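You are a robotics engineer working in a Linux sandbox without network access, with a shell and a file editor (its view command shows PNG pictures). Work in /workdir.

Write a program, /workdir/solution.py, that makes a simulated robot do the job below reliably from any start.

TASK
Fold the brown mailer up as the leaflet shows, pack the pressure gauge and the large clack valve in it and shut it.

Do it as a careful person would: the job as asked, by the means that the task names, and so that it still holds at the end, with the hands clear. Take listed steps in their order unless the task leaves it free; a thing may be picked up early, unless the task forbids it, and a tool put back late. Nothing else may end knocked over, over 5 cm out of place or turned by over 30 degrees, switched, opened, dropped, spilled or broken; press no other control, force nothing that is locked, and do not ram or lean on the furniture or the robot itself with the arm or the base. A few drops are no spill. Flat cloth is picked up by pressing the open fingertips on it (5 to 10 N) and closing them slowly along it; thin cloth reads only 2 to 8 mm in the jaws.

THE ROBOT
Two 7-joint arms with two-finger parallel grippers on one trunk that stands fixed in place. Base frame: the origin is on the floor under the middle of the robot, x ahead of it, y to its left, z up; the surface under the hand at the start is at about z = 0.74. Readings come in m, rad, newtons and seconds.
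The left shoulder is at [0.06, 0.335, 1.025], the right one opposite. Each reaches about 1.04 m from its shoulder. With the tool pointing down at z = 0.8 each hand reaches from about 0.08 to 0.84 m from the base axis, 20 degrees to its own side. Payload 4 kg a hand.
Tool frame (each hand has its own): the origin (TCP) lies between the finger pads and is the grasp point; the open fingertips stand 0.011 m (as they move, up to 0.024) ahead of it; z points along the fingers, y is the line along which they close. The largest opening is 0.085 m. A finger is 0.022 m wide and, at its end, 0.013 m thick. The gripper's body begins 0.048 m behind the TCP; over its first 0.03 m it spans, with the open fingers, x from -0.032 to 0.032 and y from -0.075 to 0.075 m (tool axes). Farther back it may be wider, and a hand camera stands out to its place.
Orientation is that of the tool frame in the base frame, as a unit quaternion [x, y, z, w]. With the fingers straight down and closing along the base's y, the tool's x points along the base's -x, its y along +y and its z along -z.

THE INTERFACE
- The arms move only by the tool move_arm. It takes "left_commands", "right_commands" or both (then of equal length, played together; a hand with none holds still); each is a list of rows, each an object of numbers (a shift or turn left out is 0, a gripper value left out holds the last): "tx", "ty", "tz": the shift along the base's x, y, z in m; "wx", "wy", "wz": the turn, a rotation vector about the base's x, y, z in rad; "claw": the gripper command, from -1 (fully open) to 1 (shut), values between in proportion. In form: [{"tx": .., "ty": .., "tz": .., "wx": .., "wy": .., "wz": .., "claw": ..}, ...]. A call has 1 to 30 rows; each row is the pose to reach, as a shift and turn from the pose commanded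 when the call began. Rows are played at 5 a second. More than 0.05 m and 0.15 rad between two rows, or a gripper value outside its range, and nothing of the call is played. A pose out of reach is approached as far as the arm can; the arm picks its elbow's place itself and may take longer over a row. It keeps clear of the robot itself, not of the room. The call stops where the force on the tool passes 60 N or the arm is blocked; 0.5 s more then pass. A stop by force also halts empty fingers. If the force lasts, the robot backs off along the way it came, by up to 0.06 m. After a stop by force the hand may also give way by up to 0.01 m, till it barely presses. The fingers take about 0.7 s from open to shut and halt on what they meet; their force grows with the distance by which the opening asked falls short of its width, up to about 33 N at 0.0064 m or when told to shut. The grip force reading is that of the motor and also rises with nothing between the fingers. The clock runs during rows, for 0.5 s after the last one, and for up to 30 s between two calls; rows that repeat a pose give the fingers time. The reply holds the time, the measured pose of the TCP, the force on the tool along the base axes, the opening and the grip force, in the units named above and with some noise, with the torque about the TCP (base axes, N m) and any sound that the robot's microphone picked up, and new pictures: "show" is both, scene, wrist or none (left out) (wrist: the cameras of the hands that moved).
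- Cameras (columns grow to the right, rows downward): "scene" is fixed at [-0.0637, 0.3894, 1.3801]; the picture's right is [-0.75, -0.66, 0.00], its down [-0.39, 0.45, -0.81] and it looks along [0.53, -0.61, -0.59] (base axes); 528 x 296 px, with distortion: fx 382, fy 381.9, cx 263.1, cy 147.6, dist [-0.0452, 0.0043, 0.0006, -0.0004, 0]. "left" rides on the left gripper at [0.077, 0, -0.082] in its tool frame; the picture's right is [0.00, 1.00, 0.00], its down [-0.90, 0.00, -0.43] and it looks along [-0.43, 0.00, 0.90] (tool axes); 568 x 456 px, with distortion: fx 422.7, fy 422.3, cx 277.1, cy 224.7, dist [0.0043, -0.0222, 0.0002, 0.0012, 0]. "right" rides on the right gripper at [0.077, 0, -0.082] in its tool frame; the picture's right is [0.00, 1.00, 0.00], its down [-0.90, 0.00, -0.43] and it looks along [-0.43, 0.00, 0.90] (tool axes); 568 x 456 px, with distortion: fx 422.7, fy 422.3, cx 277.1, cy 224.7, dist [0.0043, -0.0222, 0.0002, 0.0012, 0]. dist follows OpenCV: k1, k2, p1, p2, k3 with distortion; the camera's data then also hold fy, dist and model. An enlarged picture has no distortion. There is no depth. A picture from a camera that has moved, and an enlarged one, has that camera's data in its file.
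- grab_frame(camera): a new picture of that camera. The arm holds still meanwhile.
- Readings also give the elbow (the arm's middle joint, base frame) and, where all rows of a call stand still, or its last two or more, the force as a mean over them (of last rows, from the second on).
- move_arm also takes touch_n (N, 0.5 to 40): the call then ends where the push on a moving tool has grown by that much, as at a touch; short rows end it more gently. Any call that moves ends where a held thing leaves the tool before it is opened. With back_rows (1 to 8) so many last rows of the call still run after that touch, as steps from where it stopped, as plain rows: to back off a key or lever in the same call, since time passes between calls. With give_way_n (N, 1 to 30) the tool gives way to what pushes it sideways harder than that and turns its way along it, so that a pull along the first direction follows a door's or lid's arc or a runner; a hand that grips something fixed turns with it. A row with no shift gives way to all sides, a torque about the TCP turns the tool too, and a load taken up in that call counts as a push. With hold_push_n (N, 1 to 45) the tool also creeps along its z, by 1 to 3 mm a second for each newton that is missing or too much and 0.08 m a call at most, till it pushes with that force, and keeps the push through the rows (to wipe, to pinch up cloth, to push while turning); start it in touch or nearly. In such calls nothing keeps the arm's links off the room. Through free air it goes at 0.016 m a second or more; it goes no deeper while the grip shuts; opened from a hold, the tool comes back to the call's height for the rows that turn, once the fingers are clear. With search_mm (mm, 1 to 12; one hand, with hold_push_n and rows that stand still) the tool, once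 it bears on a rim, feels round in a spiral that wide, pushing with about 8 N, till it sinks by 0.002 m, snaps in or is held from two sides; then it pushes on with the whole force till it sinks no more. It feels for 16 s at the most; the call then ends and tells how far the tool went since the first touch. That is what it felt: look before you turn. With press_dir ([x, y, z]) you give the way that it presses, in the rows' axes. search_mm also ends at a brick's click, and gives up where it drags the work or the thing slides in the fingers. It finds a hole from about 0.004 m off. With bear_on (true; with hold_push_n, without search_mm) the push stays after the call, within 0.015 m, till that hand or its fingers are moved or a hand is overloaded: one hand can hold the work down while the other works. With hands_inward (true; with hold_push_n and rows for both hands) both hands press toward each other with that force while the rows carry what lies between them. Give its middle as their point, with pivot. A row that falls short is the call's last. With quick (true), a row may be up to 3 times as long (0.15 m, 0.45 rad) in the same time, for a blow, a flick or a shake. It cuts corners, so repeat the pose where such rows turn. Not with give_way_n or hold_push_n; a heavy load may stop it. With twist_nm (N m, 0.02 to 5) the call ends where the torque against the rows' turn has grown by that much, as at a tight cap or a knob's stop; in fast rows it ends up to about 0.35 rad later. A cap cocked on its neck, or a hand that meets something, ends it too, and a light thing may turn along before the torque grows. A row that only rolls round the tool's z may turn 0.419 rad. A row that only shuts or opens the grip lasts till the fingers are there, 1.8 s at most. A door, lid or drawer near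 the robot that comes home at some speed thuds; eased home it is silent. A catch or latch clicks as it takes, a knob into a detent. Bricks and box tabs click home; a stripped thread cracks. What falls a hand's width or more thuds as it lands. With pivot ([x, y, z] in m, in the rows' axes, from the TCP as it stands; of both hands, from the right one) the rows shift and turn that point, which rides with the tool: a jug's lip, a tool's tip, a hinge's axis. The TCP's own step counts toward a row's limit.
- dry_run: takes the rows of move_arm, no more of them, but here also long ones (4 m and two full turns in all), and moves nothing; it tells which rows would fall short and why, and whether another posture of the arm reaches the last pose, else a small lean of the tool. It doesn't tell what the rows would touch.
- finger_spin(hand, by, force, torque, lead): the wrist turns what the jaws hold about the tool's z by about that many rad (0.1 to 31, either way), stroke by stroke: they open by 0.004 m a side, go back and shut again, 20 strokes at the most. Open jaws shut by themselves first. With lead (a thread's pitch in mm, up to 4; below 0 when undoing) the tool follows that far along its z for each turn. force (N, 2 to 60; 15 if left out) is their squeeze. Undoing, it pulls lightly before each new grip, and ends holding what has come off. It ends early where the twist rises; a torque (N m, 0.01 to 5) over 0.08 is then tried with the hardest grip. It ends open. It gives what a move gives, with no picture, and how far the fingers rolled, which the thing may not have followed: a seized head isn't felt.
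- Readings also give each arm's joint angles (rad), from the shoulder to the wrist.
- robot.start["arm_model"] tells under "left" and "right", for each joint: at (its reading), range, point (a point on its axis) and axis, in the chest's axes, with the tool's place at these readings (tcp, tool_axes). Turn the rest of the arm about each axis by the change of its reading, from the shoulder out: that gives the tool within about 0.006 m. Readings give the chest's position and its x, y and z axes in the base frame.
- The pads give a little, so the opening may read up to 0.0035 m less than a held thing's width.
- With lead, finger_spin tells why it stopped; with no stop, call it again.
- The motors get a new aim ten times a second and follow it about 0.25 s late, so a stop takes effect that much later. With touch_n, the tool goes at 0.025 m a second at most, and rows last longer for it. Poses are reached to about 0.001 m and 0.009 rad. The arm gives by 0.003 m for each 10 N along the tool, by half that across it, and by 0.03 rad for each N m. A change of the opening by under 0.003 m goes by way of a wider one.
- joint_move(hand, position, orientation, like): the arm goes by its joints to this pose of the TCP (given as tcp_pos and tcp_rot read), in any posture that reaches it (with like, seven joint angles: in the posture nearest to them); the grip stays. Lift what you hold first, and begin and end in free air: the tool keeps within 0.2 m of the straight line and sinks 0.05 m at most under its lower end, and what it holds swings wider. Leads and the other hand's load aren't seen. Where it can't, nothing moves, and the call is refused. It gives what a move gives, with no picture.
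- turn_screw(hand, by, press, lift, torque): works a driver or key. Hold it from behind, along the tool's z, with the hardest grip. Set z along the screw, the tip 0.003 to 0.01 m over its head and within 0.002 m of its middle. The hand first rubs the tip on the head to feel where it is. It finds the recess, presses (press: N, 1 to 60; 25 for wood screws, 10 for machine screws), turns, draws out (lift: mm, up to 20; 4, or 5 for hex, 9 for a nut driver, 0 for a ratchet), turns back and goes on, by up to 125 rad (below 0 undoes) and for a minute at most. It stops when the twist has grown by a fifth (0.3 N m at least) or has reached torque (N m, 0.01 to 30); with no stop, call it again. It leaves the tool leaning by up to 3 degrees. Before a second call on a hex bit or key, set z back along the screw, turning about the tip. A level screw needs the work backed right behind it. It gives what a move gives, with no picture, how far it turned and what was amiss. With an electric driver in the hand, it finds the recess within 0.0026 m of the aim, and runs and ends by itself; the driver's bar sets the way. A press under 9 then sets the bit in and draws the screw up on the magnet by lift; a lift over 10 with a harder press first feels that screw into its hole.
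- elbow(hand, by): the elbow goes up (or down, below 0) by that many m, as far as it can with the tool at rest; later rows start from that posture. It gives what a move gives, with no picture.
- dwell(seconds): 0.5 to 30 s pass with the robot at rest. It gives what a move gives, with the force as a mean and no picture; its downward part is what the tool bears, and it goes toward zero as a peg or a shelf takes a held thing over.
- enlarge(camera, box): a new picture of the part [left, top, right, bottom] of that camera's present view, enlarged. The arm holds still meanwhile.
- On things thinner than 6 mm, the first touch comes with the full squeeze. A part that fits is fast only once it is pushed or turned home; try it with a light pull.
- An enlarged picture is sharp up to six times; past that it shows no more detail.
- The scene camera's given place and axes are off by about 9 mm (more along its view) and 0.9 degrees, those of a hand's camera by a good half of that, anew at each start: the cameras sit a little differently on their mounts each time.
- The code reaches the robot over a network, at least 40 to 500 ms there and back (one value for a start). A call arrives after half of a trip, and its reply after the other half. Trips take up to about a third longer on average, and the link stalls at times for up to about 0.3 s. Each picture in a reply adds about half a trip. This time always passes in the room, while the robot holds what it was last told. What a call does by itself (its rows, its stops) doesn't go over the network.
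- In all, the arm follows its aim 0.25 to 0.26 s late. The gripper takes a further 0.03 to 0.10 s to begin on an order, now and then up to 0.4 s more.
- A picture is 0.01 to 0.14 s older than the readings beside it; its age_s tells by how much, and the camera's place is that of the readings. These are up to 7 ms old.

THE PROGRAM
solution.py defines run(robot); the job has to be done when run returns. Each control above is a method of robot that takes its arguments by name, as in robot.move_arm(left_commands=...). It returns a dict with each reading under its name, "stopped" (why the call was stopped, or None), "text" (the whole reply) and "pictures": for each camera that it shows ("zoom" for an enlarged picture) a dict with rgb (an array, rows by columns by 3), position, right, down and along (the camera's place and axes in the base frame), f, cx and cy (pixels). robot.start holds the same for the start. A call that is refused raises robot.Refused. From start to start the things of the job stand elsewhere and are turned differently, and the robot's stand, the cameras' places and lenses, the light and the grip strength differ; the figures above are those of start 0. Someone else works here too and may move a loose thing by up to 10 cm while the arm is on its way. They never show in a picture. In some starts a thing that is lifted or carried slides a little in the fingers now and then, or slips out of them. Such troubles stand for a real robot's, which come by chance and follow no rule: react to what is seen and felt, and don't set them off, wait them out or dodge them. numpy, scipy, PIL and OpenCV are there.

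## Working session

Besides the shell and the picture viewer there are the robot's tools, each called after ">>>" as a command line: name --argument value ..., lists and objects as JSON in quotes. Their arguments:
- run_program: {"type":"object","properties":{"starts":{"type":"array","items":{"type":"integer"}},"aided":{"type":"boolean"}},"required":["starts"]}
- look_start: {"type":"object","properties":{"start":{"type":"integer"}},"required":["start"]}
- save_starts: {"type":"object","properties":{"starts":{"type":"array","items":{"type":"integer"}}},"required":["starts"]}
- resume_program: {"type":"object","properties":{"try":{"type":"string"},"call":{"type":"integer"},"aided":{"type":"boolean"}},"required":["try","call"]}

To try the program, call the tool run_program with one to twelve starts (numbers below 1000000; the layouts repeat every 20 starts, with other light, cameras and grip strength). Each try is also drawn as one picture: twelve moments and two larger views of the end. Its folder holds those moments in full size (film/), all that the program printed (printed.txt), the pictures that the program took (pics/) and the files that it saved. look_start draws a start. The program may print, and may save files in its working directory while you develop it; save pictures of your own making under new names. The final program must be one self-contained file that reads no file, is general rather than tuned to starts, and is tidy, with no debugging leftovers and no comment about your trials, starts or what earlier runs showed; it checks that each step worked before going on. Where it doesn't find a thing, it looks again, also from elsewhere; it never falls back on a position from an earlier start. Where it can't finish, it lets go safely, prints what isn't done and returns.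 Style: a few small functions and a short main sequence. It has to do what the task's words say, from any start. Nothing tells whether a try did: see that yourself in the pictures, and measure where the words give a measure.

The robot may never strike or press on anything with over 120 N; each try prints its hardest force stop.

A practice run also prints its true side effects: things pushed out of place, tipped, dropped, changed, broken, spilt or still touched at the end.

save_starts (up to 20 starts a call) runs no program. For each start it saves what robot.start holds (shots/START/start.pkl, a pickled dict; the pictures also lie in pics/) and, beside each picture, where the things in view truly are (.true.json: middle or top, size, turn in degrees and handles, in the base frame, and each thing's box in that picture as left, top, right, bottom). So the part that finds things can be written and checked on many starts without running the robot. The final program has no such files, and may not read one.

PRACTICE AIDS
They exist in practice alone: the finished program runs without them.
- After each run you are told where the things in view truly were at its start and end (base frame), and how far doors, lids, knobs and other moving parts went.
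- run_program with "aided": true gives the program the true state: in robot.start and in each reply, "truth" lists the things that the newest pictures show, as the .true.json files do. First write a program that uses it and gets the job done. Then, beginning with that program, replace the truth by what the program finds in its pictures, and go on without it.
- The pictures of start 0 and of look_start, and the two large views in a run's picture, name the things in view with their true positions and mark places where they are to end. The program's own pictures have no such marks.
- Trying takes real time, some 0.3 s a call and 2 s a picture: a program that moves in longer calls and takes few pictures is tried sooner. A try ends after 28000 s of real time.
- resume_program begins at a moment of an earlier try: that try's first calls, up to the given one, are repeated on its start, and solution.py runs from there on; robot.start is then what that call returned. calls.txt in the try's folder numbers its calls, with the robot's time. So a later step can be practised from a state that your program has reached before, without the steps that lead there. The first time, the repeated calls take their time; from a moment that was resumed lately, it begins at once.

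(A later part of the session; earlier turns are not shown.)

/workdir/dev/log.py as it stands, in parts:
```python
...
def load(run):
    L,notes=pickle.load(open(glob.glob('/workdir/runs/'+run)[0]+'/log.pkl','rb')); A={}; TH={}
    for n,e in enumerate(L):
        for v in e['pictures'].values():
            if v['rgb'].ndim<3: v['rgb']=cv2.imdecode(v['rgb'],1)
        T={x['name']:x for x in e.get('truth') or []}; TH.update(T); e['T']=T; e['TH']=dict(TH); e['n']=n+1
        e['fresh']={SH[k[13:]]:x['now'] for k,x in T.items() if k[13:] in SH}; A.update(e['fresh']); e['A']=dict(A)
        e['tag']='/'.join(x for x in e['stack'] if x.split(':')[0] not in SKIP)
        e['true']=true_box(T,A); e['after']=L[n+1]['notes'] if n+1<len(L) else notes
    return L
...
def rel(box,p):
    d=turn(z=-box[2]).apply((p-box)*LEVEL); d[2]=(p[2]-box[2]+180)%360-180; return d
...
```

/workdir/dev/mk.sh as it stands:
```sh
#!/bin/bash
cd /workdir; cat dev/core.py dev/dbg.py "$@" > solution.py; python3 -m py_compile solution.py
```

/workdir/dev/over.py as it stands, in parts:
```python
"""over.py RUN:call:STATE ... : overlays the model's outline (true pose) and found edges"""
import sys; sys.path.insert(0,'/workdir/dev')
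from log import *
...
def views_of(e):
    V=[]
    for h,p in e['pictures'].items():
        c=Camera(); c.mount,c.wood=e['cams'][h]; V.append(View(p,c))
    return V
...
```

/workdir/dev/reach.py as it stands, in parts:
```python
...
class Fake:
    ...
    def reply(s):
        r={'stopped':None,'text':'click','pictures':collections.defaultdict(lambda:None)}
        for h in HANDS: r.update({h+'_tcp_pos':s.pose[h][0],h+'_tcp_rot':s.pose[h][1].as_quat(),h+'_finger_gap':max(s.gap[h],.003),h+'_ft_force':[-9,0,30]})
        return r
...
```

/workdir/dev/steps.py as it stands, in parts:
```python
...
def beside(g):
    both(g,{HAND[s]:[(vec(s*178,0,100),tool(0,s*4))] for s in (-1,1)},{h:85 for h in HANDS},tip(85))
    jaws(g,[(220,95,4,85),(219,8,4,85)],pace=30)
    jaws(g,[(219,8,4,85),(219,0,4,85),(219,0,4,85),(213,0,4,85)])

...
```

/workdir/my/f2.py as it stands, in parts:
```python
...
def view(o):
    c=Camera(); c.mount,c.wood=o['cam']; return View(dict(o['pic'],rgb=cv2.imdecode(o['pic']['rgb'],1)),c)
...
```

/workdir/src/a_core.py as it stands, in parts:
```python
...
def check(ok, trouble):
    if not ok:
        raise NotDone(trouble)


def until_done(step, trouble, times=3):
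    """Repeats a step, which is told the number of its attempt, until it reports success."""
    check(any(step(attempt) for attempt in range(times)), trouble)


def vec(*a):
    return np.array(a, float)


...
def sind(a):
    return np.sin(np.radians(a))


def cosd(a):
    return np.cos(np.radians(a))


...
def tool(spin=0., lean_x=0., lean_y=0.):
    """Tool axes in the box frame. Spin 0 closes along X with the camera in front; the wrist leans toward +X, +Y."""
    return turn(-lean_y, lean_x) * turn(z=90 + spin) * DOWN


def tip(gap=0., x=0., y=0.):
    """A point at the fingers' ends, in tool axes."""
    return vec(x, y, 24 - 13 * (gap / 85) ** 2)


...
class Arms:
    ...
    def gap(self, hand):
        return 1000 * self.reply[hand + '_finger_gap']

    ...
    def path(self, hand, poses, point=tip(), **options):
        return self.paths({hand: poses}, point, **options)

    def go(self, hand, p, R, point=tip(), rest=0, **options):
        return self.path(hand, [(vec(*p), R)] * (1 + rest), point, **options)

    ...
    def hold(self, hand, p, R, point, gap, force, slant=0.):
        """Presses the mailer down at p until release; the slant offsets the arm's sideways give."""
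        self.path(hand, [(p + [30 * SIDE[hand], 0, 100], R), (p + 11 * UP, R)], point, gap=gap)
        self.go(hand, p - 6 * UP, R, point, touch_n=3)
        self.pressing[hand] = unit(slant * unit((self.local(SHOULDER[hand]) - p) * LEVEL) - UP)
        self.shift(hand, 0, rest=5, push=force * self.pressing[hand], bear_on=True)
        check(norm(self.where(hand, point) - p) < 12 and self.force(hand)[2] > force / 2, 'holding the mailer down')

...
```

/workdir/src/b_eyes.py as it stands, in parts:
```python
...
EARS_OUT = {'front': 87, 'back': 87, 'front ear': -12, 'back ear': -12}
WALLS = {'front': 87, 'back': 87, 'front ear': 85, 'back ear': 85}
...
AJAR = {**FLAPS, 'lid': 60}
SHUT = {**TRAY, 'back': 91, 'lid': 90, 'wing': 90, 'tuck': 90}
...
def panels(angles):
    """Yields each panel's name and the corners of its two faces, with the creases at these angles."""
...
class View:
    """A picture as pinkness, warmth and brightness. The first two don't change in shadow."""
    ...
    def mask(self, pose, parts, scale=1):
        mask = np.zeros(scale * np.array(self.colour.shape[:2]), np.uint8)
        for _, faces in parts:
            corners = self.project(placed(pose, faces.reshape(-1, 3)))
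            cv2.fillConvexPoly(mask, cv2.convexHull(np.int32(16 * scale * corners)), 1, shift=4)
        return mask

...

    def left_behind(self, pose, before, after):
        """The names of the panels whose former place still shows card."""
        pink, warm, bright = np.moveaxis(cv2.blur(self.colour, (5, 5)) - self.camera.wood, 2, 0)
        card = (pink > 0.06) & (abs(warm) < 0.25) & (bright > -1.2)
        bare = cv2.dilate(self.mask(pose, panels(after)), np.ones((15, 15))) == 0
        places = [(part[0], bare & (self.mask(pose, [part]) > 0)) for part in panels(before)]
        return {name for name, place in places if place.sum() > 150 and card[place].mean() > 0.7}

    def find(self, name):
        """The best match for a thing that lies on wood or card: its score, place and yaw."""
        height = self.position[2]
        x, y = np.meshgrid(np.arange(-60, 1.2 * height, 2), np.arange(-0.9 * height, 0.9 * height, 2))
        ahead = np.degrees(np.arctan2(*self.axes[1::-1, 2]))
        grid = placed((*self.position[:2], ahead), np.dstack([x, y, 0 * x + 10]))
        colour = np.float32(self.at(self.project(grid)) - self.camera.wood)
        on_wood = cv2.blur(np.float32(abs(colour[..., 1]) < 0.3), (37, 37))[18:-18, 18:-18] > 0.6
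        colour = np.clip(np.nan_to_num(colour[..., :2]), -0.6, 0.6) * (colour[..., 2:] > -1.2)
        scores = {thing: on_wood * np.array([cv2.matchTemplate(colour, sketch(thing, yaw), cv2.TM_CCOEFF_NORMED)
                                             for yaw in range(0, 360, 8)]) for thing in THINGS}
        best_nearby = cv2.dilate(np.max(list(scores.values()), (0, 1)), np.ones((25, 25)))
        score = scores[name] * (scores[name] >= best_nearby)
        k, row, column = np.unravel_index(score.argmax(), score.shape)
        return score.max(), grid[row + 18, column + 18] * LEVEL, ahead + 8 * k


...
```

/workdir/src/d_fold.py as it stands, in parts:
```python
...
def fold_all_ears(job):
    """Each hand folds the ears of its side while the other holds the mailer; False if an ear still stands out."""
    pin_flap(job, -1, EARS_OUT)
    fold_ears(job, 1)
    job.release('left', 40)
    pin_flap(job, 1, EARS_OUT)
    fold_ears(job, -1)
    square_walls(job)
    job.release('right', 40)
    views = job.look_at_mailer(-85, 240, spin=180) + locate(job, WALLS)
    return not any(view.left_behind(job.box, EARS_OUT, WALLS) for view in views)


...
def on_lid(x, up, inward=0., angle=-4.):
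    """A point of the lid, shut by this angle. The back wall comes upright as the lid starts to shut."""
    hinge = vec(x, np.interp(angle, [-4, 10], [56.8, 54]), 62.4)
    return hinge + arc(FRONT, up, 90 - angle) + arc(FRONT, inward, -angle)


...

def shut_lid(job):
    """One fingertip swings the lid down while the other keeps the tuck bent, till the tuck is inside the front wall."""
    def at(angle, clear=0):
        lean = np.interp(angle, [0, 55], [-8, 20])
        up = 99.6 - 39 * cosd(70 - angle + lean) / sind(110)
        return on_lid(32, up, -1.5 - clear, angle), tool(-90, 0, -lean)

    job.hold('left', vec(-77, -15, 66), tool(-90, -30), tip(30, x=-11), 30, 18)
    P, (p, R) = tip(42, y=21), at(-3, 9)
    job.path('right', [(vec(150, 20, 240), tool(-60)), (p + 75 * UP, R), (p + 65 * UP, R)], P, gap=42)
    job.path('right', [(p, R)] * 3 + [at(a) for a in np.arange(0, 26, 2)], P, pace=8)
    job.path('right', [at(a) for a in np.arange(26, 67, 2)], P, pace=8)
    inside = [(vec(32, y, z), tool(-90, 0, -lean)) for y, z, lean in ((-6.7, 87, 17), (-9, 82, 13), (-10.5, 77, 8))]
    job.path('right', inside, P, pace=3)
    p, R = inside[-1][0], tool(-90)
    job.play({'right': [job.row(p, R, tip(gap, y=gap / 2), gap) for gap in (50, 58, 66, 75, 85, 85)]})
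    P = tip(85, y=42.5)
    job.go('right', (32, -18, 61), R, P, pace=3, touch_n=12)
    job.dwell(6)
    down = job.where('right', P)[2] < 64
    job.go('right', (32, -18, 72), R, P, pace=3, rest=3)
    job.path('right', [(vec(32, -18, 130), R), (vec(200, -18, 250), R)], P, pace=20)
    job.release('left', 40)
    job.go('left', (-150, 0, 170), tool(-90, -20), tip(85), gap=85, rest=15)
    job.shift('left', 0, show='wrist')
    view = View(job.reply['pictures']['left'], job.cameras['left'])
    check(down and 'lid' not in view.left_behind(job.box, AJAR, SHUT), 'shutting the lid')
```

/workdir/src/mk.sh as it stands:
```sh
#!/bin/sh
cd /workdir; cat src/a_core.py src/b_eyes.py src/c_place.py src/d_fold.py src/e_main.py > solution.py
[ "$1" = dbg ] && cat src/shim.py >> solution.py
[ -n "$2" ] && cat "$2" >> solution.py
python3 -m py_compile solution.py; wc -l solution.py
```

```bash
cd /workdir && python3 - <<'E'
import re
p='src/d_fold.py'; s=open(p).read()
old=s[s.index('def shut_lid(job):'):s.index("    inside = [(vec(32, y, z)")]
new='''def astride_lid(angle, clear=0):
    """The pose that has the rear fingertip on the lid, shut by this angle, and the front one on the tuck."""
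    lean = np.interp(angle, [0, 55], [-8, 20])
    up = 99.6 - 39 * cosd(70 - angle + lean) / sind(110)
    return on_lid(32, up, -1.5 - clear, angle), tool(-90, 0, -lean)


def start_lid(job, behind):
    """Comes down on the tuck from behind and starts the lid's swing; False if the tuck's end pries the fingers apart."""
    P, (p, R) = tip(42, y=21), astride_lid(-3, 9)
    job.path('right', [(p + [0, behind, z], R) for z in (75, 65)], P, gap=42)
    job.path('right', [(p, R)] * 3 + [astride_lid(a) for a in np.arange(0, 26, 2)], P, pace=8)
    return job.gap('right') < 62


def shut_lid(job):
    """One fingertip swings the lid down while the other keeps the tuck bent, till the tuck is inside the front wall."""
    P = tip(42, y=21)
    job.hold('left', vec(-77, -15, 66), tool(-90, -30), tip(30, x=-11), 30, 18)
    job.go('right', (150, 20, 240), tool(-60), P)
    until_done(lambda attempt: start_lid(job, 15 - 15 * attempt), 'bending the tuck under', 2)
    job.path('right', [astride_lid(a) for a in np.arange(26, 67, 2)], P, pace=8)
'''
s=s.replace(old,new)
s=s.replace("""    view = View(job.reply['pictures']['left'], job.cameras['left'])
    check(down and 'lid' not in view.left_behind(job.box, AJAR, SHUT), 'shutting the lid')""","""    check(down and View(job.reply['pictures']['left'], job.cameras['left']).lid_is_down(job.box), 'shutting the lid')""")
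s=s.replace("""    return not any(view.left_behind(job.box, EARS_OUT, WALLS) for view in views)""","""    return not any(view.left_behind(job.box, EARS_OUT, WALLS) for view in views)""")
open(p,'w').write(s)
p='src/b_eyes.py'; s=open(p).read()
old=s[s.index('    def left_behind('):s.index('    def find(self, name):')]
new='''    def beside(self, pose, angles):
        return cv2.dilate(self.mask(pose, panels(angles)), np.ones((15, 15))) == 0

    def left_behind(self, pose, before, after):
        """Whether the former place of any panel still shows card."""
        pink, warm, bright = np.moveaxis(cv2.blur(self.colour, (5, 5)) - self.camera.wood, 2, 0)
        card, bare = (pink > 0.06) & (abs(warm) < 0.25) & (bright > -1.2), self.beside(pose, after)
        places = [bare & (self.mask(pose, [part]) > 0) for part in panels(before)]
        return any(place.sum() > 150 and card[place].mean() > 0.7 for place in places)

    def lid_is_down(self, pose):
        """Whether wood, which is less pink than the lid, shows where the lid would stand ajar."""
        down, ajar = (self.mask(pose, [part for part in panels(a) if part[0] == 'lid']) > 0 for a in (SHUT, AJAR))
        pink = self.colour[..., 0]
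        return np.median(pink[down]) - np.median(pink[ajar & self.beside(pose, SHUT)]) > 0.05

'''
s=s.replace(old,new); open(p,'w').write(s)
E
src/mk.sh dbg; cat > my/g4.py <<'E'
import sys; sys.path.insert(0,'/workdir/dev')
from over import *
o=[]
for r in sorted(glob.glob('runs/06[2-9]_*/log.pkl')):
    L=load(r.split('/')[-2]); e=L[-1]
    if not e['pictures'] or not e['tag'].startswith('shut_lid'): continue
    v=views_of(e)[0]; pose=e['box']
    down, ajar = (v.mask(pose, [part for part in panels(a) if part[0] == 'lid']) > 0 for a in (SHUT, AJAR)); pink=v.colour[...,0]
    o.append('%s %d %.3f'%(r[5:-8].replace('start',''),v.lid_is_down(pose),np.median(pink[down]) - np.median(pink[ajar & v.beside(pose, SHUT)])))
print('; '.join(o))
E
python3 my/g4.py; python3 dev/summ.py '068_*' | cut -c1-900
```

```text
1134 solution.py
062_10 1 0.097; 064_0 1 0.120; 064_1 1 0.112; 064_12 1 0.110; 064_3 1 0.104; 064_9 1 0.094; 065_25 1 0.111; 065_34 1 0.099; 065_37 1 0.111; 067_26 1 0.103; 067_27 1 0.103; 067_28 1 0.092; 067_31 1 0.108; 067_33 1 0.101; 067_35 1 0.118; 067_36 1 0.119; 067_39 1 0.109; 068_40 1 0.118; 068_41 1 0.126; 068_42 1 0.097; 068_43 1 0.108; 068_44 0 0.007; 068_45 1 0.101; 068_46 1 0.107; 068_47 1 0.101; 068_48 1 0.102; 068_49 1 0.099; 068_50 1 0.094; 068_58 1 0.115
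068_start40: park[26] park[43] slide[57] cb[64] 14 rf[80] 87 rb[102] 87/87/0 ears[126] off1,5,4 78/58/89/84/85/85 sq[151] off1,6,4 87/88 bend[167] 13/2/12/2 pinch[174] 74/75 sides[176] 86/88/94/94/12/12 latch[182] off2,5,0 86/86/87/92/88/91 pack[207] off-6,0,-1 wing[251] 172/0 wing[256] 172/153 tuck[261] 56/3 nudge[266] 86/87 shut[272] 90/89/86
068_start41: slide[23] cb[39] 14 rf[55] 87 rb[77] 87/86/0 ears[101] off3,5,2 80/75/86/84/84/87 sq[126] off2,5,2 87/87 bend[142] 10/2/11/1 pinch[149] 76/75 sides[151] 85/87/92/92/16/16 latch[157] 85/85/86/93/90/90 pack[182] off-5,0,0 wing[228] 172/0 wing[233] 172/156 tuck[238] off2,5,1 56/3 nudge[243] off3,4,1 86/89 shut[249] 91/88/85
068_start42: park[26] park[43] slide[57] cb[74] 14 rf[90] 87 rb[112] 87/87/1 ears[136] off2,8,2 76/67/87/82/85/84 sq[161] off2,8,2 87/88 bend[177] 13/2/14/1 pinch[184] 76/76 sides[186] 86/88/92/91/18/17 latch[192] 86/86/83/96/86/93 pack[219] off-6,0,0 wing[265] off-1,6,0 172/0 wing[270] off-1,5,0 172/154 tuck[275] off-1,7,1 56/3 nudge[280] off0,7,1 91/88 shut[286] 90/89/86
068_start43: park[26] slide[40] cb[56] 14 rf[72] 87 rb[94] 87/87/0 ears[118] off3,6,3 78/62/88/82/86/85 sq[143] off3,6,3 87/88 bend[159] 12/2/12/1 pinch[166] 74/74 sides[168] 87/88/91/92/15/15 latch[174] off3,4,0 87/86/84/96/89/90 pack[199] wing[244] 172/0 wing[249] 172/155 tuck[254] off1,5,1 54/3 nudge[259] off2,5,1 89/89 shut[265] 90/89/87
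068_start44: park[26] park[43] slide[57] cb[82] 14 rf[98] off-1,5,0 86 rb[120] 86/86/1 ears[144] off3,8,0 81/80/88/81/85/86 sq[178] off3,8,0 84/87 bend[194] 12/4/10/1 pinch[201] 73/76 sides[203] 84/87/85/84/22/22 latch[209] 84/84/86/93/89/90 pack[234] off-6,0,-1 wing[280] 172/0 wing[285] 172/155 tuck[290] off1,5,1 54/4 nudge[295] off2,5,1 90/89 shut[301] f24 off0,23,9 59/-4/84
068_start45: park[26] slide[40] cb[66] 18 rf[82] 87 rb[104] 87/87/1 ears[128] off2,6,2 79/64/86/83/85/87 sq[153] off2,6,2 88/88 bend[169] 12/1/12/2 pinch[176] 75/76 sides[178] 86/88/91/91/15/16 latch[183] 86/85/83/96/88/92 pack[208] off-6,0,0 wing[252] 172/0 wing[257] 172/155 tuck[262] 55/3 nudge[267] 89/89 shut[273] 91/89/86
068_start46: park[26] slide[40] cb[54] 15 rf[70] 87 rb[92] 87/87/0 ears[116] off1,6,3 74/58/88/85/84/84 sq[141] off1,7,3 88/88 bend[157] 13/2/12/3 pinch[164] 77/75 sides[166] 86/88/94/94/14/13 latch[172] 86/86/86/93/88/91 pack[198] off-7,1,-1 wing[245] 172/0 wing[250] 172/158 tuck[255] off0,5,1 55/3 nudge[260] 90/91 shut[266] 91/89/86
068_start47: park[26] slide[40] cb[74] 14 rf[90] 87 rb[112] 87/86/1 ears[136] off1,5,3 78/57/86/86/86/87 sq[161] off1,5,3 88/87 bend[177] 13/1/13/2 pinch[184] 75/74 sides[186] 87/87/94/94/12/13 latch[192] 87/86/83/96/86/93 pack[217] off-5,-1,0 wing[263] 172/0 wing[268] 172/155 tuck[273] 54/3 nudge[278] 90/89 shut[284] 90/89/87
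068_start48: slide[23] cb[37] 14 rf[53] off-1,5,0 87 rb[75] 87/87/0 ears[99] off1,5,3 75/59/86/85/84/85 sq[124] off0,6,3 87/88 bend[140] 13/2/12/2 pinch[147] 74/76 sides[149] 86/88/92/93/12/12 latch[154] 86/86/86/93/89/91 pack[179] wing[226] 172/0 wing[231] 172/156 tuck[236] 55/3 nudge[241] off2,4,1 88/90 shut[247] 91/89/86
068_start49: park[26] park[43] slide[57] cb[93] 15 rf[109] off-1,5,0 87 rb[131] 87/86/0 ears[155] off2,5,2 79/60/90/85/86/84 sq[180] off2,6,2 88/87 bend[196] off1,-4,0 0/0/-1/1 pinch[202] off1,-4,0 0/-1 bend[205] 8/3/8/0 pinch[212] 70/76 sides[214] 83/87/88/88/18/20 latch[220] off3,4,-1 84/84/82/98/85/94 pack[245] off-8,0,0 wing[300] 172/0 wing[305] 172/156 tuck[310] 55/4 nudge[315] 90/90 shut[321] 91/89/84
068_start50: slide[23] cb[49] 14 rf[65] 87 rb[87] 87/87/0 ears[111] off1,6,3 74/60/88/84/84/87 sq[136] off1,6,3 87/88 bend[152] 12/3/14/2 pinch[159] 76/77 sides[161] 86/88/92/93/12/11 latch[166] off4,4,0 86/86/84/95/89/90 pack[193] wing[239] off-1,6,0 172/0 wing[244] off1,5,1 172/155 tuck[249] off0,5,1 55/3 nudge[254] off2,-5,0 84/89 shut[260] 91/89/86
068_start58: park[26] park[43] slide[57] cb[91] 15 rf[107] off0,5,0 86 rb[129] 86/86/1 ears[161] off4,2,3 77/77/85/88/85/87 sq[195] off4,1,3 87/87 bend[211] 14/1/12/2 pinch[218] 76/75 sides[220] 85/87/95/95/13/13 latch[226] off4,4,0 86/86/82/97/89/90 pack[254] off-6,0,-1 wing[298] 172/0 wing[303] 172/154 tuck[308] off1,5,1 55/3 nudge[313] off2,4,1 89/89 shut[319] 90/89/86
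```

```bash
cd /workdir && python3 dev/log.py 068_start44 121-193 'F B lfe lbe rfe rbe' | cut -c1-200 | grep -v 'look:' ; echo; python3 dev/log.py 068_start47 113-176 'F B lfe lbe rfe rbe' | cut -c1-170| grep -v 'look:'
```

```text
121 t341 raise_back:771/pin_flap:698/pin:685/hold:205 L -144,-2,10.7 g79.9 f1,1,0 e1,-2,8 | lfe=-12 lbe=0 rfe=-12 F=86 B=16 box0,5,-0.5 STOP touch
122 t343 hold:207 L -143,-1,8.5 g84.1 f-1,0,36 e1,1,-3 | lfe=-12 lbe=0 rfe=-12 F=86 B=16 box0,5,-0.5
126 t355 raise_back:772 R -35,276,134.6 g0.0 f1,0,0 e0,2,1 | lfe=-12 lbe=0 F=86 B=16 box-1,1,-0.0
127 t357 raise_back:772 R -38,277,24.5 g0.0 f-1,4,4 e2,6,6 | lfe=-12 lbe=0 F=86 B=18 box-1,1,-0.0
128 t364 raise_back:774 R -39,83,204.0 g0.0 f0,1,0 e1,2,1 | lfe=-12 lbe=0 F=86 B=77
129 t368 raise_back:774 R -24,29,52.4 g0.0 f1,-5,11 e1,0,6 | B=124 lbe=0 lfe=-12 F=86 rbe=0
130 t371 overbend:737 R -22,25,34.1 g0.0 f2,5,8 e0,5,6 | B=140 lbe=-5 lfe=-12 F=86 rbe=-5
131 t372 overbend:740 R -22,23,32.2 g0.0 f1,5,13 e1,6,9 | B=143 lbe=-11 lfe=-12 F=86 rbe=-11 box-2,-1,-0.6
132 t380 dwell:200 L -144,-7,8.4 g84.1 f-1,1,36 R -22,21,29.2 g0.0 f1,3,9 | B=147 lbe=-25 lfe=-12 F=86 rbe=-25 box-1,-1,-0.7
133 t384 raise_back:776 R -41,183,264.4 g0.0 f1,0,0 e-1,2,4 | lfe=-12 lbe=-10 F=86 B=86 box-2,-1,-0.6
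134 t388 raise_back:777 R 220,-1,154.5 g0.0 f1,1,0 e0,-1,5 | lfe=-12 lbe=-10 F=86 B=86 box-1,-1,-0.6
135 t390 release:212 L -146,-8,21.1 g80.1 f0,0,0 e-3,-1,-31 | lfe=-12 lbe=-10 F=86 B=86 box-2,-1,-0.6 STOP row 4 (left hand): the held thing left the tool; the commanded p
136 t391 release:212 L -144,-8,55.1 g80.1 f-1,0,0 e-1,-1,3 | lfe=-12 lbe=-10 F=86 B=86 box-2,-1,-0.6
137 t392 release:214 L -175,-8,95.7 g80.1 f0,0,0 | lfe=-12 lbe=-10 F=86 rbe=-10 box-2,-1,-0.6
138 t394 fold_all_ears:820/pin_flap:698/pin:685/hold:204 L -145,1,18.8 g80.1 f1,1,1 | lbe=-10 lfe=-12 F=86 B=86 box-2,-1,-0.6
139 t395 hold:205 L -146,1,10.7 g80.1 f-1,0,0 e-1,1,8 | lbe=-10 lfe=-12 B=86 F=86 box-2,0,-0.3 STOP touch
140 t397 hold:207 L -145,1,9.1 g83.9 f-1,0,36 e1,0,-2 | lbe=-10 lfe=-12 B=86 F=86 box-2,0,-0.3
144 t408 fold_ear:795 R 161,-20,34.9 g0.1 f0,-1,-1 | lbe=-10 lfe=-12 rfe=-12 rbe=-10
145 t415 fold_ear:796 R 49,-31,16.2 g0.1 f1,2,0 | rfe=151 lbe=-10 F=62 lfe=-11 rbe=-10 B=86 box-2,-1,-0.2
146 t420 fold_ear:796 R 138,-27,30.3 g0.1 f0,-1,0 e-1,-2,0 | lbe=-10 rfe=86 lfe=-11 rbe=-10 box-2,-1,-0.3
147 t421 fold_ear:795 R 158,18,37.2 g0.1 f0,0,-1 e-2,-1,2 | lbe=-10 lfe=-11 rbe=-10 rfe=86 box-2,-1,-0.3
148 t428 fold_ear:796 R 49,29,15.9 g0.1 f0,0,2 | rbe=151 rfe=86 B=61 lfe=-11 lbe=-10 F=70 box-2,-1,-0.1
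149 t433 fold_ear:796 R 139,24,31.0 g0.1 f0,0,0 | rbe=86 lfe=-11 lbe=-10 rfe=68 box-2,-1,-0.1
150 t434 fold_ears:804 R 135,0,20.3 g23.9 f0,0,0 | rfe=68 rbe=86 lfe=-11 lbe=-10 box-2,-1,-0.1
151 t439 fold_ears:805 R 166,1,69.1 g23.9 f0,0,0 | lfe=-11 lbe=-10 rbe=86 rfe=86 box-2,-1,-0.1
152 t440 release:212 L -146,0,24.3 g80.0 f0,0,0 e-2,0,-29 | lbe=-10 lfe=-11 rfe=86 rbe=86 box-2,0,0.2 STOP row 4 (left hand): the held thing left the tool; the commanded p
153 t442 release:212 L -145,0,52.6 g80.0 f0,1,0 | lfe=-11 lbe=-10 rfe=86 rbe=86 box-2,0,0.2
154 t443 release:214 L -176,-3,92.3 g80.0 f1,-1,0 e-2,-3,0 | rfe=86 rbe=86 lfe=-11 lbe=-10 box-2,0,0.2
155 t445 hold:204 R 146,0,16.7 g79.9 f-1,0,0 e1,0,-3 | rfe=86 rbe=86 lfe=-11 lbe=-10 box-2,0,0.2
156 t446 hold:205 R 145,0,11.0 g79.9 f0,0,0 e0,0,8 | rfe=86 rbe=86 lfe=-11 lbe=-10 box-2,0,0.2 STOP touch
157 t448 hold:207 R 145,0,9.9 g84.0 f1,0,34 e-1,0,-2 | rfe=86 rbe=86 lfe=-11 lbe=-10 box-2,0,0.2
161 t457 release:212 R 148,16,22.1 g79.8 f-1,0,1 e2,1,-32 | rfe=85 rbe=86 B=68 F=71 lfe=-11 box1,8,2.5 STOP row 4 (right hand): the held thing left the tool; the commanded 
162 t459 release:212 R 145,14,52.7 g79.8 f-1,0,0 | rfe=85 rbe=86 F=71 B=68 lfe=-11 box1,8,2.5
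163 t460 release:214 R 177,13,111.8 g79.8 f0,0,0 | rfe=85 rbe=86 lfe=-11 F=71 B=68 box1,8,2.5
164 t462 hold:204 R 145,1,20.7 g79.8 f1,-1,0 | rfe=85 rbe=86 F=71 B=68 lfe=-11 box1,8,2.5
165 t463 hold:205 R 145,2,11.5 g79.8 f0,0,1 e0,2,9 | rfe=85 rbe=86 F=71 B=68 lfe=-11 box1,8,2.5 STOP touch
166 t465 hold:207 R 145,3,8.7 g83.6 f-1,5,33 e-1,1,-4 | rfe=85 rbe=86 F=71 B=68 lfe=-11 box0,8,2.5
170 t473 fold_ear:795 L -160,-20,35.8 g0.2 f0,0,0 | rfe=85 rbe=86 lfe=-11 lbe=-10 box0,7,2.1
171 t480 fold_ear:796 L -53,-31,16.9 g0.2 f-7,-1,1 e-3,0,1 | lfe=153 rfe=85 F=81 rbe=86 lbe=-10 B=68 box2,2,3.5
172 t485 fold_ear:796 L -140,-23,30.3 g0.2 f0,0,0 e0,2,0 | rfe=85 lfe=88 rbe=86 lbe=-10 box2,2,3.7
173 t486 fold_ear:795 L -159,21,34.2 g0.2 f-1,1,0 | rfe=85 lbe=-10 rbe=86 lfe=88 box2,2,3.7
174 t492 fold_ear:796 L -57,28,16.1 g0.2 f-1,0,0 e-7,-2,1 | lbe=137 lfe=91 rfe=85 rbe=86 B=80 box3,8,0.3 STOP row 28 (right hand): the held thing left the tool; the commanded
175 t498 fold_ear:796 L -139,24,30.4 g0.2 f0,-1,0 | rfe=85 lbe=81 rbe=86 lfe=88 box3,8,0.3
176 t500 fold_ears:804 L -134,0,20.5 g24.0 f0,0,0 | rfe=85 lfe=88 lbe=81 rbe=86 box3,8,0.3
177 t504 fold_ears:805 L -165,-1,69.6 g24.0 f0,0,0 | rfe=85 rbe=86 lfe=88 lbe=81 box3,8,0.3
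178 t510 square_walls:811 L -36,-95,46.3 g0.0 f0,-1,0 | F=83 rfe=85 rbe=86 lfe=88 lbe=81 B=72 box3,8,0.4
179 t512 square_walls:812 L -35,-62,46.0 g0.0 f-1,1,-1 | F=84 lfe=88 rfe=85 rbe=86 lbe=81 B=72 box3,8,0.4
180 t516 square_walls:813 L -35,160,185.9 g0.0 f0,1,1 | rfe=85 rbe=86 F=84 B=72 lbe=81 box3,8,0.4
181 t519 square_walls:814 L -35,52,195.7 g0.0 f0,1,1 | rfe=85 rbe=86 F=84 B=93 lbe=81 box3,8,0.4
182 t522 square_walls:815 L -168,22,244.9 g0.0 f0,0,0 e2,2,0 | rfe=85 rbe=86 F=84 B=87 lfe=88 box3,8,0.5
183 t523 release:212 R 147,0,20.1 g80.0 f0,0,-1 e3,1,-31 | rfe=85 rbe=86 F=84 B=87 lfe=88 box3,8,0.6 STOP row 4 (right hand): the held thing left the tool; the commanded 
184 t525 release:212 R 143,-1,50.3 g80.0 f0,0,1 | rfe=85 rbe=86 F=84 B=87 lfe=88 box3,8,0.6
185 t526 release:214 R 173,-1,90.0 g80.0 f1,0,0 | rfe=85 rbe=86 F=84 B=87 lbe=81 box3,8,0.6

113 t320 raise_back:771/pin_flap:698/pin:685/hold:205 L -144,1,11.0 g80.0 f1,1,1 e1,1,8 | lfe=-13 lbe=0 rfe=-13 F=87 B=16 box0,2,0.0 STOP touch
114 t322 hold:207 L -143,1,9.4 g85.4 f0,-1,34 e2,0,-3 | lfe=-13 lbe=0 rfe=-13 F=87 B=16 box0,2,0.0
118 t335 raise_back:772 R -36,274,134.4 g0.0 f0,1,0 | lfe=-13 lbe=0 F=87 B=16
119 t338 raise_back:772 R -40,275,21.0 g0.0 f1,8,3 e0,4,3 | lfe=-13 lbe=0 F=87 B=17 box0,-2,-0.2
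120 t344 raise_back:774 R -41,80,204.2 g0.0 f0,1,0 | lfe=-13 lbe=0 F=87 B=77 rbe=0 box0,-3,-0.7
121 t349 raise_back:774 R -25,28,47.7 g0.0 f1,1,0 | B=126 lbe=0 lfe=-13 F=87 rbe=0 box0,-3,-0.7
122 t351 overbend:737 R -23,23,34.2 g0.0 f0,3,11 e-1,3,6 | B=140 lbe=-6 lfe=-13 F=87 rbe=-6 box0,-3,-0.7
123 t352 overbend:740 R -23,21,32.1 g0.0 f1,5,13 e-1,3,8 | B=143 lbe=-12 lfe=-13 F=87 rbe=-12 box0,-3,-0.7
124 t361 dwell:200 L -143,-2,8.8 g85.4 f0,-2,33 R -23,19,29.2 g0.0 f0,2,10 | B=147 lbe=-25 lfe=-13 F=87 rbe=-25 box0,-3,-0.7
125 t365 raise_back:776 R -41,180,261.2 g0.0 f0,0,1 | lfe=-13 lbe=-10 F=87 B=86 rfe=-13 box0,-3,-0.7
126 t369 raise_back:777 R 218,0,151.8 g0.0 f0,-1,-1 e-2,0,2 | lfe=-13 lbe=-10 F=87 B=86 box0,-3,-0.8
127 t371 release:212 L -145,-2,22.0 g80.0 f0,0,0 e-3,0,-31 | lfe=-13 lbe=-10 F=87 B=86 box-1,-2,-0.3 STOP row 4 (left hand): the held thing left the tool; the commanded p
128 t372 release:212 L -142,-3,52.4 g80.0 f0,0,0 | lfe=-13 lbe=-10 F=87 B=86 box-1,-2,-0.3
129 t373 release:214 L -172,-2,92.7 g80.0 f0,0,0 | lfe=-13 lbe=-10 rbe=-10 F=87 box-1,-2,-0.4
130 t375 fold_all_ears:820/pin_flap:698/pin:685/hold:204 L -146,-2,21.0 g80.0 f0,0,0 e-1,-2,1 | lfe=-13 lbe=-10 F=87 B=86 box-1,-2,-0.3
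131 t376 hold:205 L -145,-1,10.7 g80.0 f-2,0,1 e-1,-1,8 | lfe=-13 lbe=-10 F=87 B=86 box-1,-2,-0.2 STOP touch
132 t378 hold:207 L -145,-2,8.9 g85.4 f-1,-1,34 e2,0,-3 | lfe=-13 lbe=-10 F=87 B=86 box-1,-2,-0.2
136 t390 fold_ear:795 R 159,-21,33.8 g0.0 f0,0,0 | lfe=-13 lbe=-10 rfe=-13 rbe=-10
137 t396 fold_ear:796 R 50,-30,14.9 g0.0 f2,2,1 | rfe=152 lbe=-10 F=61 lfe=-12 rbe=-10 B=86
138 t402 fold_ear:796 R 139,-26,29.2 g0.0 f0,0,-1 | rfe=86 lbe=-10 lfe=-12 rbe=-10
139 t403 fold_ear:795 R 160,21,33.5 g0.0 f0,1,-1 | lbe=-10 lfe=-12 rbe=-10 rfe=86
140 t410 fold_ear:796 R 50,29,14.9 g0.0 f0,-1,0 | rbe=152 rfe=86 B=59 lfe=-12 lbe=-10 F=70
141 t415 fold_ear:796 R 139,24,30.0 g0.0 f1,1,0 | rbe=87 lfe=-12 lbe=-10 rfe=69
142 t416 fold_ears:804 R 134,0,20.3 g24.1 f1,1,-1 | rfe=69 rbe=87 lfe=-12 lbe=-10
143 t421 fold_ears:805 R 166,-1,68.9 g24.1 f0,0,1 | lfe=-12 lbe=-10 rfe=86 rbe=87
144 t422 release:212 L -144,0,22.5 g80.0 f0,1,1 e-2,2,-30 | lfe=-12 lbe=-10 rfe=86 rbe=87 STOP row 4 (left hand): the held thing left the tool; the commanded p
145 t424 release:212 L -143,-2,52.4 g80.0 f0,1,0 | lfe=-12 lbe=-10 rfe=86 rbe=87
146 t425 release:214 L -173,-1,91.4 g80.0 f0,0,0 | rfe=86 rbe=87 lfe=-12 lbe=-10
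147 t426 hold:204 R 144,0,17.0 g79.6 f-1,0,0 e-1,0,-3 | rfe=86 rbe=87 lfe=-12 lbe=-10
148 t428 hold:205 R 145,1,11.0 g79.6 f0,0,1 e0,1,8 | rfe=86 rbe=87 lfe=-12 lbe=-10 STOP touch
149 t430 hold:207 R 144,0,9.5 g85.0 f-1,-1,35 e-2,-1,-3 | rfe=86 rbe=87 lfe=-12 lbe=-10
153 t442 fold_ear:795 L -160,-19,36.3 g0.0 f0,-1,-1 | rfe=86 rbe=87 lfe=-12 lbe=-10 box0,7,2.3
154 t448 fold_ear:796 L -53,-28,16.2 g0.0 f-9,-1,1 e-4,2,1 | lfe=150 rfe=86 F=78 rbe=87 lbe=-10 B=66 box1,4,3.5
155 t454 fold_ear:796 L -141,-25,29.6 g0.0 f0,0,-1 | rfe=86 lfe=86 rbe=87 lbe=-10 box1,4,3.5
156 t456 fold_ear:795 L -160,20,35.8 g0.0 f0,1,0 | rfe=86 rbe=87 lbe=-10 lfe=86 box1,4,3.5
157 t462 fold_ear:796 L -50,32,15.7 g0.0 f-1,0,1 | lbe=151 lfe=86 B=57 rfe=86 rbe=87 F=78 box1,5,2.9
158 t468 fold_ear:796 L -139,26,30.7 g0.0 f0,0,0 | lbe=86 rfe=86 rbe=87 lfe=69 box1,5,2.9
159 t469 fold_ears:804 L -134,1,20.6 g23.7 f0,0,0 | lfe=69 lbe=86 rfe=86 rbe=87 box1,5,2.9
160 t474 fold_ears:805 L -165,0,68.9 g23.7 f-1,0,0 | rfe=86 rbe=87 lbe=86 lfe=86 box1,5,2.9
161 t478 square_walls:811 L -35,-96,44.9 g0.1 f0,-1,0 | F=73 lfe=86 rfe=86 rbe=87 lbe=86 B=67 box1,5,2.8
162 t481 square_walls:812 L -36,-61,44.7 g0.1 f1,-1,0 | F=90 lfe=86 rfe=86 rbe=87 lbe=86 B=67 box1,5,2.8
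163 t486 square_walls:813 L -35,161,187.0 g0.1 f0,-1,0 e0,1,2 | rfe=86 rbe=87 F=88 B=67 lbe=86 box1,5,2.8
164 t489 square_walls:814 L -37,54,195.4 g0.1 f0,1,0 | rbe=87 rfe=86 B=93 F=88 lbe=86 box1,5,2.8
165 t491 square_walls:815 L -172,22,245.0 g0.1 f1,0,0 e-2,2,0 | rbe=87 rfe=86 B=87 F=88 lfe=86 box1,5,2.8
166 t493 release:212 R 144,12,23.9 g79.7 f0,0,0 e1,-1,-29 | rfe=86 rbe=87 F=88 B=87 lfe=86 box1,5,2.8 STOP row 4 (right hand): the held thing left the tool; the commanded
167 t494 release:212 R 145,12,53.1 g79.7 f-1,0,0 e2,0,0 | rfe=86 rbe=87 F=88 B=87 lfe=86 box1,5,2.8
168 t496 release:214 R 175,13,93.9 g79.7 f0,0,0 | rfe=86 rbe=87 F=88 B=87 lbe=86 box1,5,2.8
```

```bash
cd /workdir && for s in 40 41 42 43 44 45 46 47 48 49 50 58; do python3 dev/log.py 068_start$s . | grep FIT | sed -E 's/^([0-9]+) .*FIT/\1 FIT/' | awk '{printf "%s:%s(%s) ", $1,$3,$5}'; echo; done | cut -c1-700 | head -4; python3 dev/over.py 068_start47:152:EARS_OUT 068_start47:135:EARS_OUT
```

```text
18:0.60(0.3,0.3,-0.1) 22:0.69(0.1,-0.3,-0.1) 39:0.66(-0.0,-0.4,-0.1) 56:0.69(0.1,-0.1,-0.1) 63:0.64(-0.0,-0.2,-0.1) 69:0.59(-0.5,0.2,0.0) 85:0.47(-0.0,0.8,-0.2) 107:0.55(-0.4,-0.0,-0.0) 125:0.53(-0.3,-0.5,-0.2) 142:0.48(-0.6,-8.0,-2.5) 166:0.63(0.5,-0.1,0.1) 209:0.99(0.2,-0.2,-0.1) 228:0.97(0.0,-0.1,-0.1) 247:0.88(-0.4,-0.2,0.1) 271:0.98(-0.4,-0.2,-0.1) 
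18:0.52(-0.8,-0.2,-0.1) 22:0.70(-0.9,-0.5,-0.0) 30:0.65(-1.0,-0.2,0.1) 38:0.66(-1.0,-0.2,-0.0) 44:0.54(-0.6,-0.4,0.1) 60:0.49(-0.1,0.9,-0.1) 82:0.55(-0.5,-0.5,0.1) 100:0.59(0.0,0.8,-0.5) 117:0.56(-1.2,-5.5,-1.8) 141:0.67(-0.9,-0.2,-0.2) 184:0.99(-0.8,-0.1,-0.2) 204:0.97(-0.7,-0.2,0.1) 224:0.98(-0.5,0.3,0.0) 248:0.98(-0.7,-0.4,0.1) 
18:0.52(-0.4,0.0,-0.1) 22:0.60(-0.1,-0.6,-0.2) 39:0.60(-0.1,-0.5,-0.2) 56:0.59(-0.1,-0.5,-0.2) 63:0.68(-0.4,-0.5,-0.2) 66:0.08(-82.5,62.0,-0.5) 73:0.75(-0.4,-0.1,-0.1) 79:0.65(0.6,-0.8,0.1) 95:0.65(0.4,-0.8,0.2) 117:0.52(0.3,-1.3,0.1) 135:0.54(0.5,-1.4,0.2) 152:0.44(-1.4,-7.2,-2.6) 176:0.67(0.2,0.2,-0.2) 221:0.95(0.1,-0.3,-0.1) 240:0.97(0.2,-0.4,-0.3) 261:0.93(-0.1,-0.3,-0.2) 285:0.99(0.3,-0.5,-0.5) 
18:0.61(-0.8,-0.6,-0.1) 22:0.69(-1.0,-0.6,-0.2) 39:0.70(-0.6,-0.5,-0.1) 47:0.54(-0.9,-0.8,0.1) 55:0.51(-0.8,-0.7,-0.1) 61:0.45(-0.3,-1.0,-0.0) 77:0.27(-0.2,0.0,-0.3) 99:0.27(0.3,7.1,-2.5) 117:0.33(-1.1,-1.0,-0.3) 134:0.40(-1.9,-7.7,-2.5) 158:0.53(-0.6,-0.3,-0.1) 201:0.98(-0.7,-0.5,-0.1) 221:0.98(-0.6,-0.0,-0.0) 240:0.49(-0.4,11.8,-0.6) 264:0.69(-0.7,18.0,0.2) 
```

View /workdir/my/a.png

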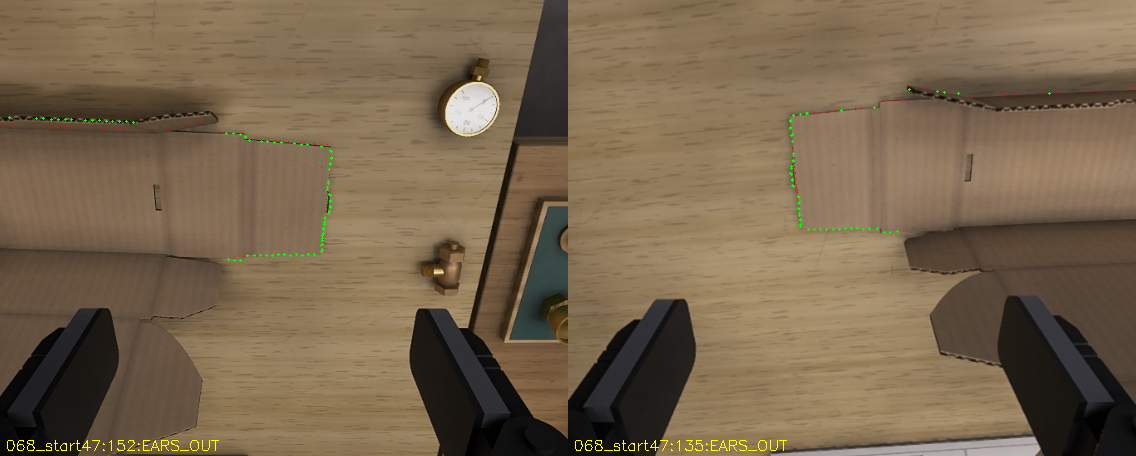

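```bash
cd /workdir && cat > dev/fits.py <<'E'
"""fits.py GLOB : error of each chosen locate pose, by call site"""
import sys; sys.path.insert(0,'/workdir/dev')
from log import *
from collections import defaultdict
D=defaultdict(list)
for pat in sys.argv[1:]:
  for r in sorted(glob.glob('/workdir/runs/'+pat+'/log.pkl')):
    L=load(r.split('/')[-2])
    for i,e in enumerate(L[:-1]):
        f=[v for k,v in e['after'] if k=='fit']
        if not f or 'locate' not in e['tag'] or e['true'] is None: continue
        pose,share=max(f,key=lambda x:x[1]); names=[x.split(':')[0] for x in e['tag'].split('/')]
        site=names[0]+('/'+names[1] if names[1]!='locate' else '')+' '+''.join(h[0] for h in e['pictures'])
        D[site].append((*rel(e['true'],pose),share,r.split('/')[-2].replace('start','')+':%d'%e['n']))
for k,v in D.items():
    a=np.array([x[:4] for x in v]); ok=a[:,3]>0.2; m=a[ok]
    bad=[x for x in v if x[3]>0.2 and norm(np.array(x[:3])-np.median(m[:,:3],0))>2.5]
    print('%-28s n%d med %.1f,%.1f,%.1f sd %.1f,%.1f,%.1f share %.2f min %.2f low %d'%(k,len(v),*np.median(m[:,:3],0),*m[:,:3].std(0),np.median(m[:,3]),m[:,3].min(),(~ok).sum()),' '.join('%s(%.0f,%.0f,%.0f;%.2f)'%(x[4],*x[:4]) for x in bad[:6]))
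E
python3 dev/fits.py '06[78]_*'
```

```text
survey rl                    n21 med 0.0,-0.4,-0.1 sd 0.4,0.3,0.1 share 0.66 min 0.41 low 0 
crease_back/set_out rl       n90 med -0.1,-0.3,-0.0 sd 0.4,0.3,0.1 share 0.66 min 0.41 low 6 
crease_back/pin_floor r      n21 med 0.4,-0.7,0.1 sd 0.7,0.5,0.1 share 0.59 min 0.44 low 0 
raise_front/pin_floor r      n21 med 0.3,-0.0,0.0 sd 0.7,0.6,0.2 share 0.49 min 0.25 low 0 
raise_back/pin_flap r        n22 med 0.4,-0.3,0.0 sd 0.8,2.2,0.7 share 0.56 min 0.37 low 0 068_58:134(2,10,-3;0.37)
fold_all_ears/pin_flap r     n21 med 0.3,0.1,-0.2 sd 0.7,1.6,0.4 share 0.55 min 0.34 low 0 067_36:120(0,7,-2;0.51) 068_48:98(1,-2,1;0.45)
fold_all_ears/pin_flap l     n28 med -0.9,-7.3,-2.4 sd 0.7,1.1,0.4 share 0.48 min 0.30 low 0 068_58:177(-1,-10,-3;0.42)
fold_all_ears rl             n21 med -0.0,-0.1,-0.0 sd 0.6,0.3,0.2 share 0.66 min 0.39 low 0 
locate/look rl               n25 med 0.1,-0.0,-0.1 sd 0.4,0.4,0.3 share 0.98 min 0.88 low 0 
fold_flaps rl                n32 med -0.0,-0.1,0.0 sd 0.4,2.6,0.2 share 0.98 min 0.88 low 0 068_48:222(0,-15,0;0.91)
pack/pack rl                 n24 med 0.1,-0.2,-0.0 sd 0.4,0.3,0.2 share 0.98 min 0.84 low 0 
raise_sides/grip_flaps rl    n1 med 0.2,0.4,-0.1 sd 0.0,0.0,0.0 share 0.60 min 0.60 low 0 
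```

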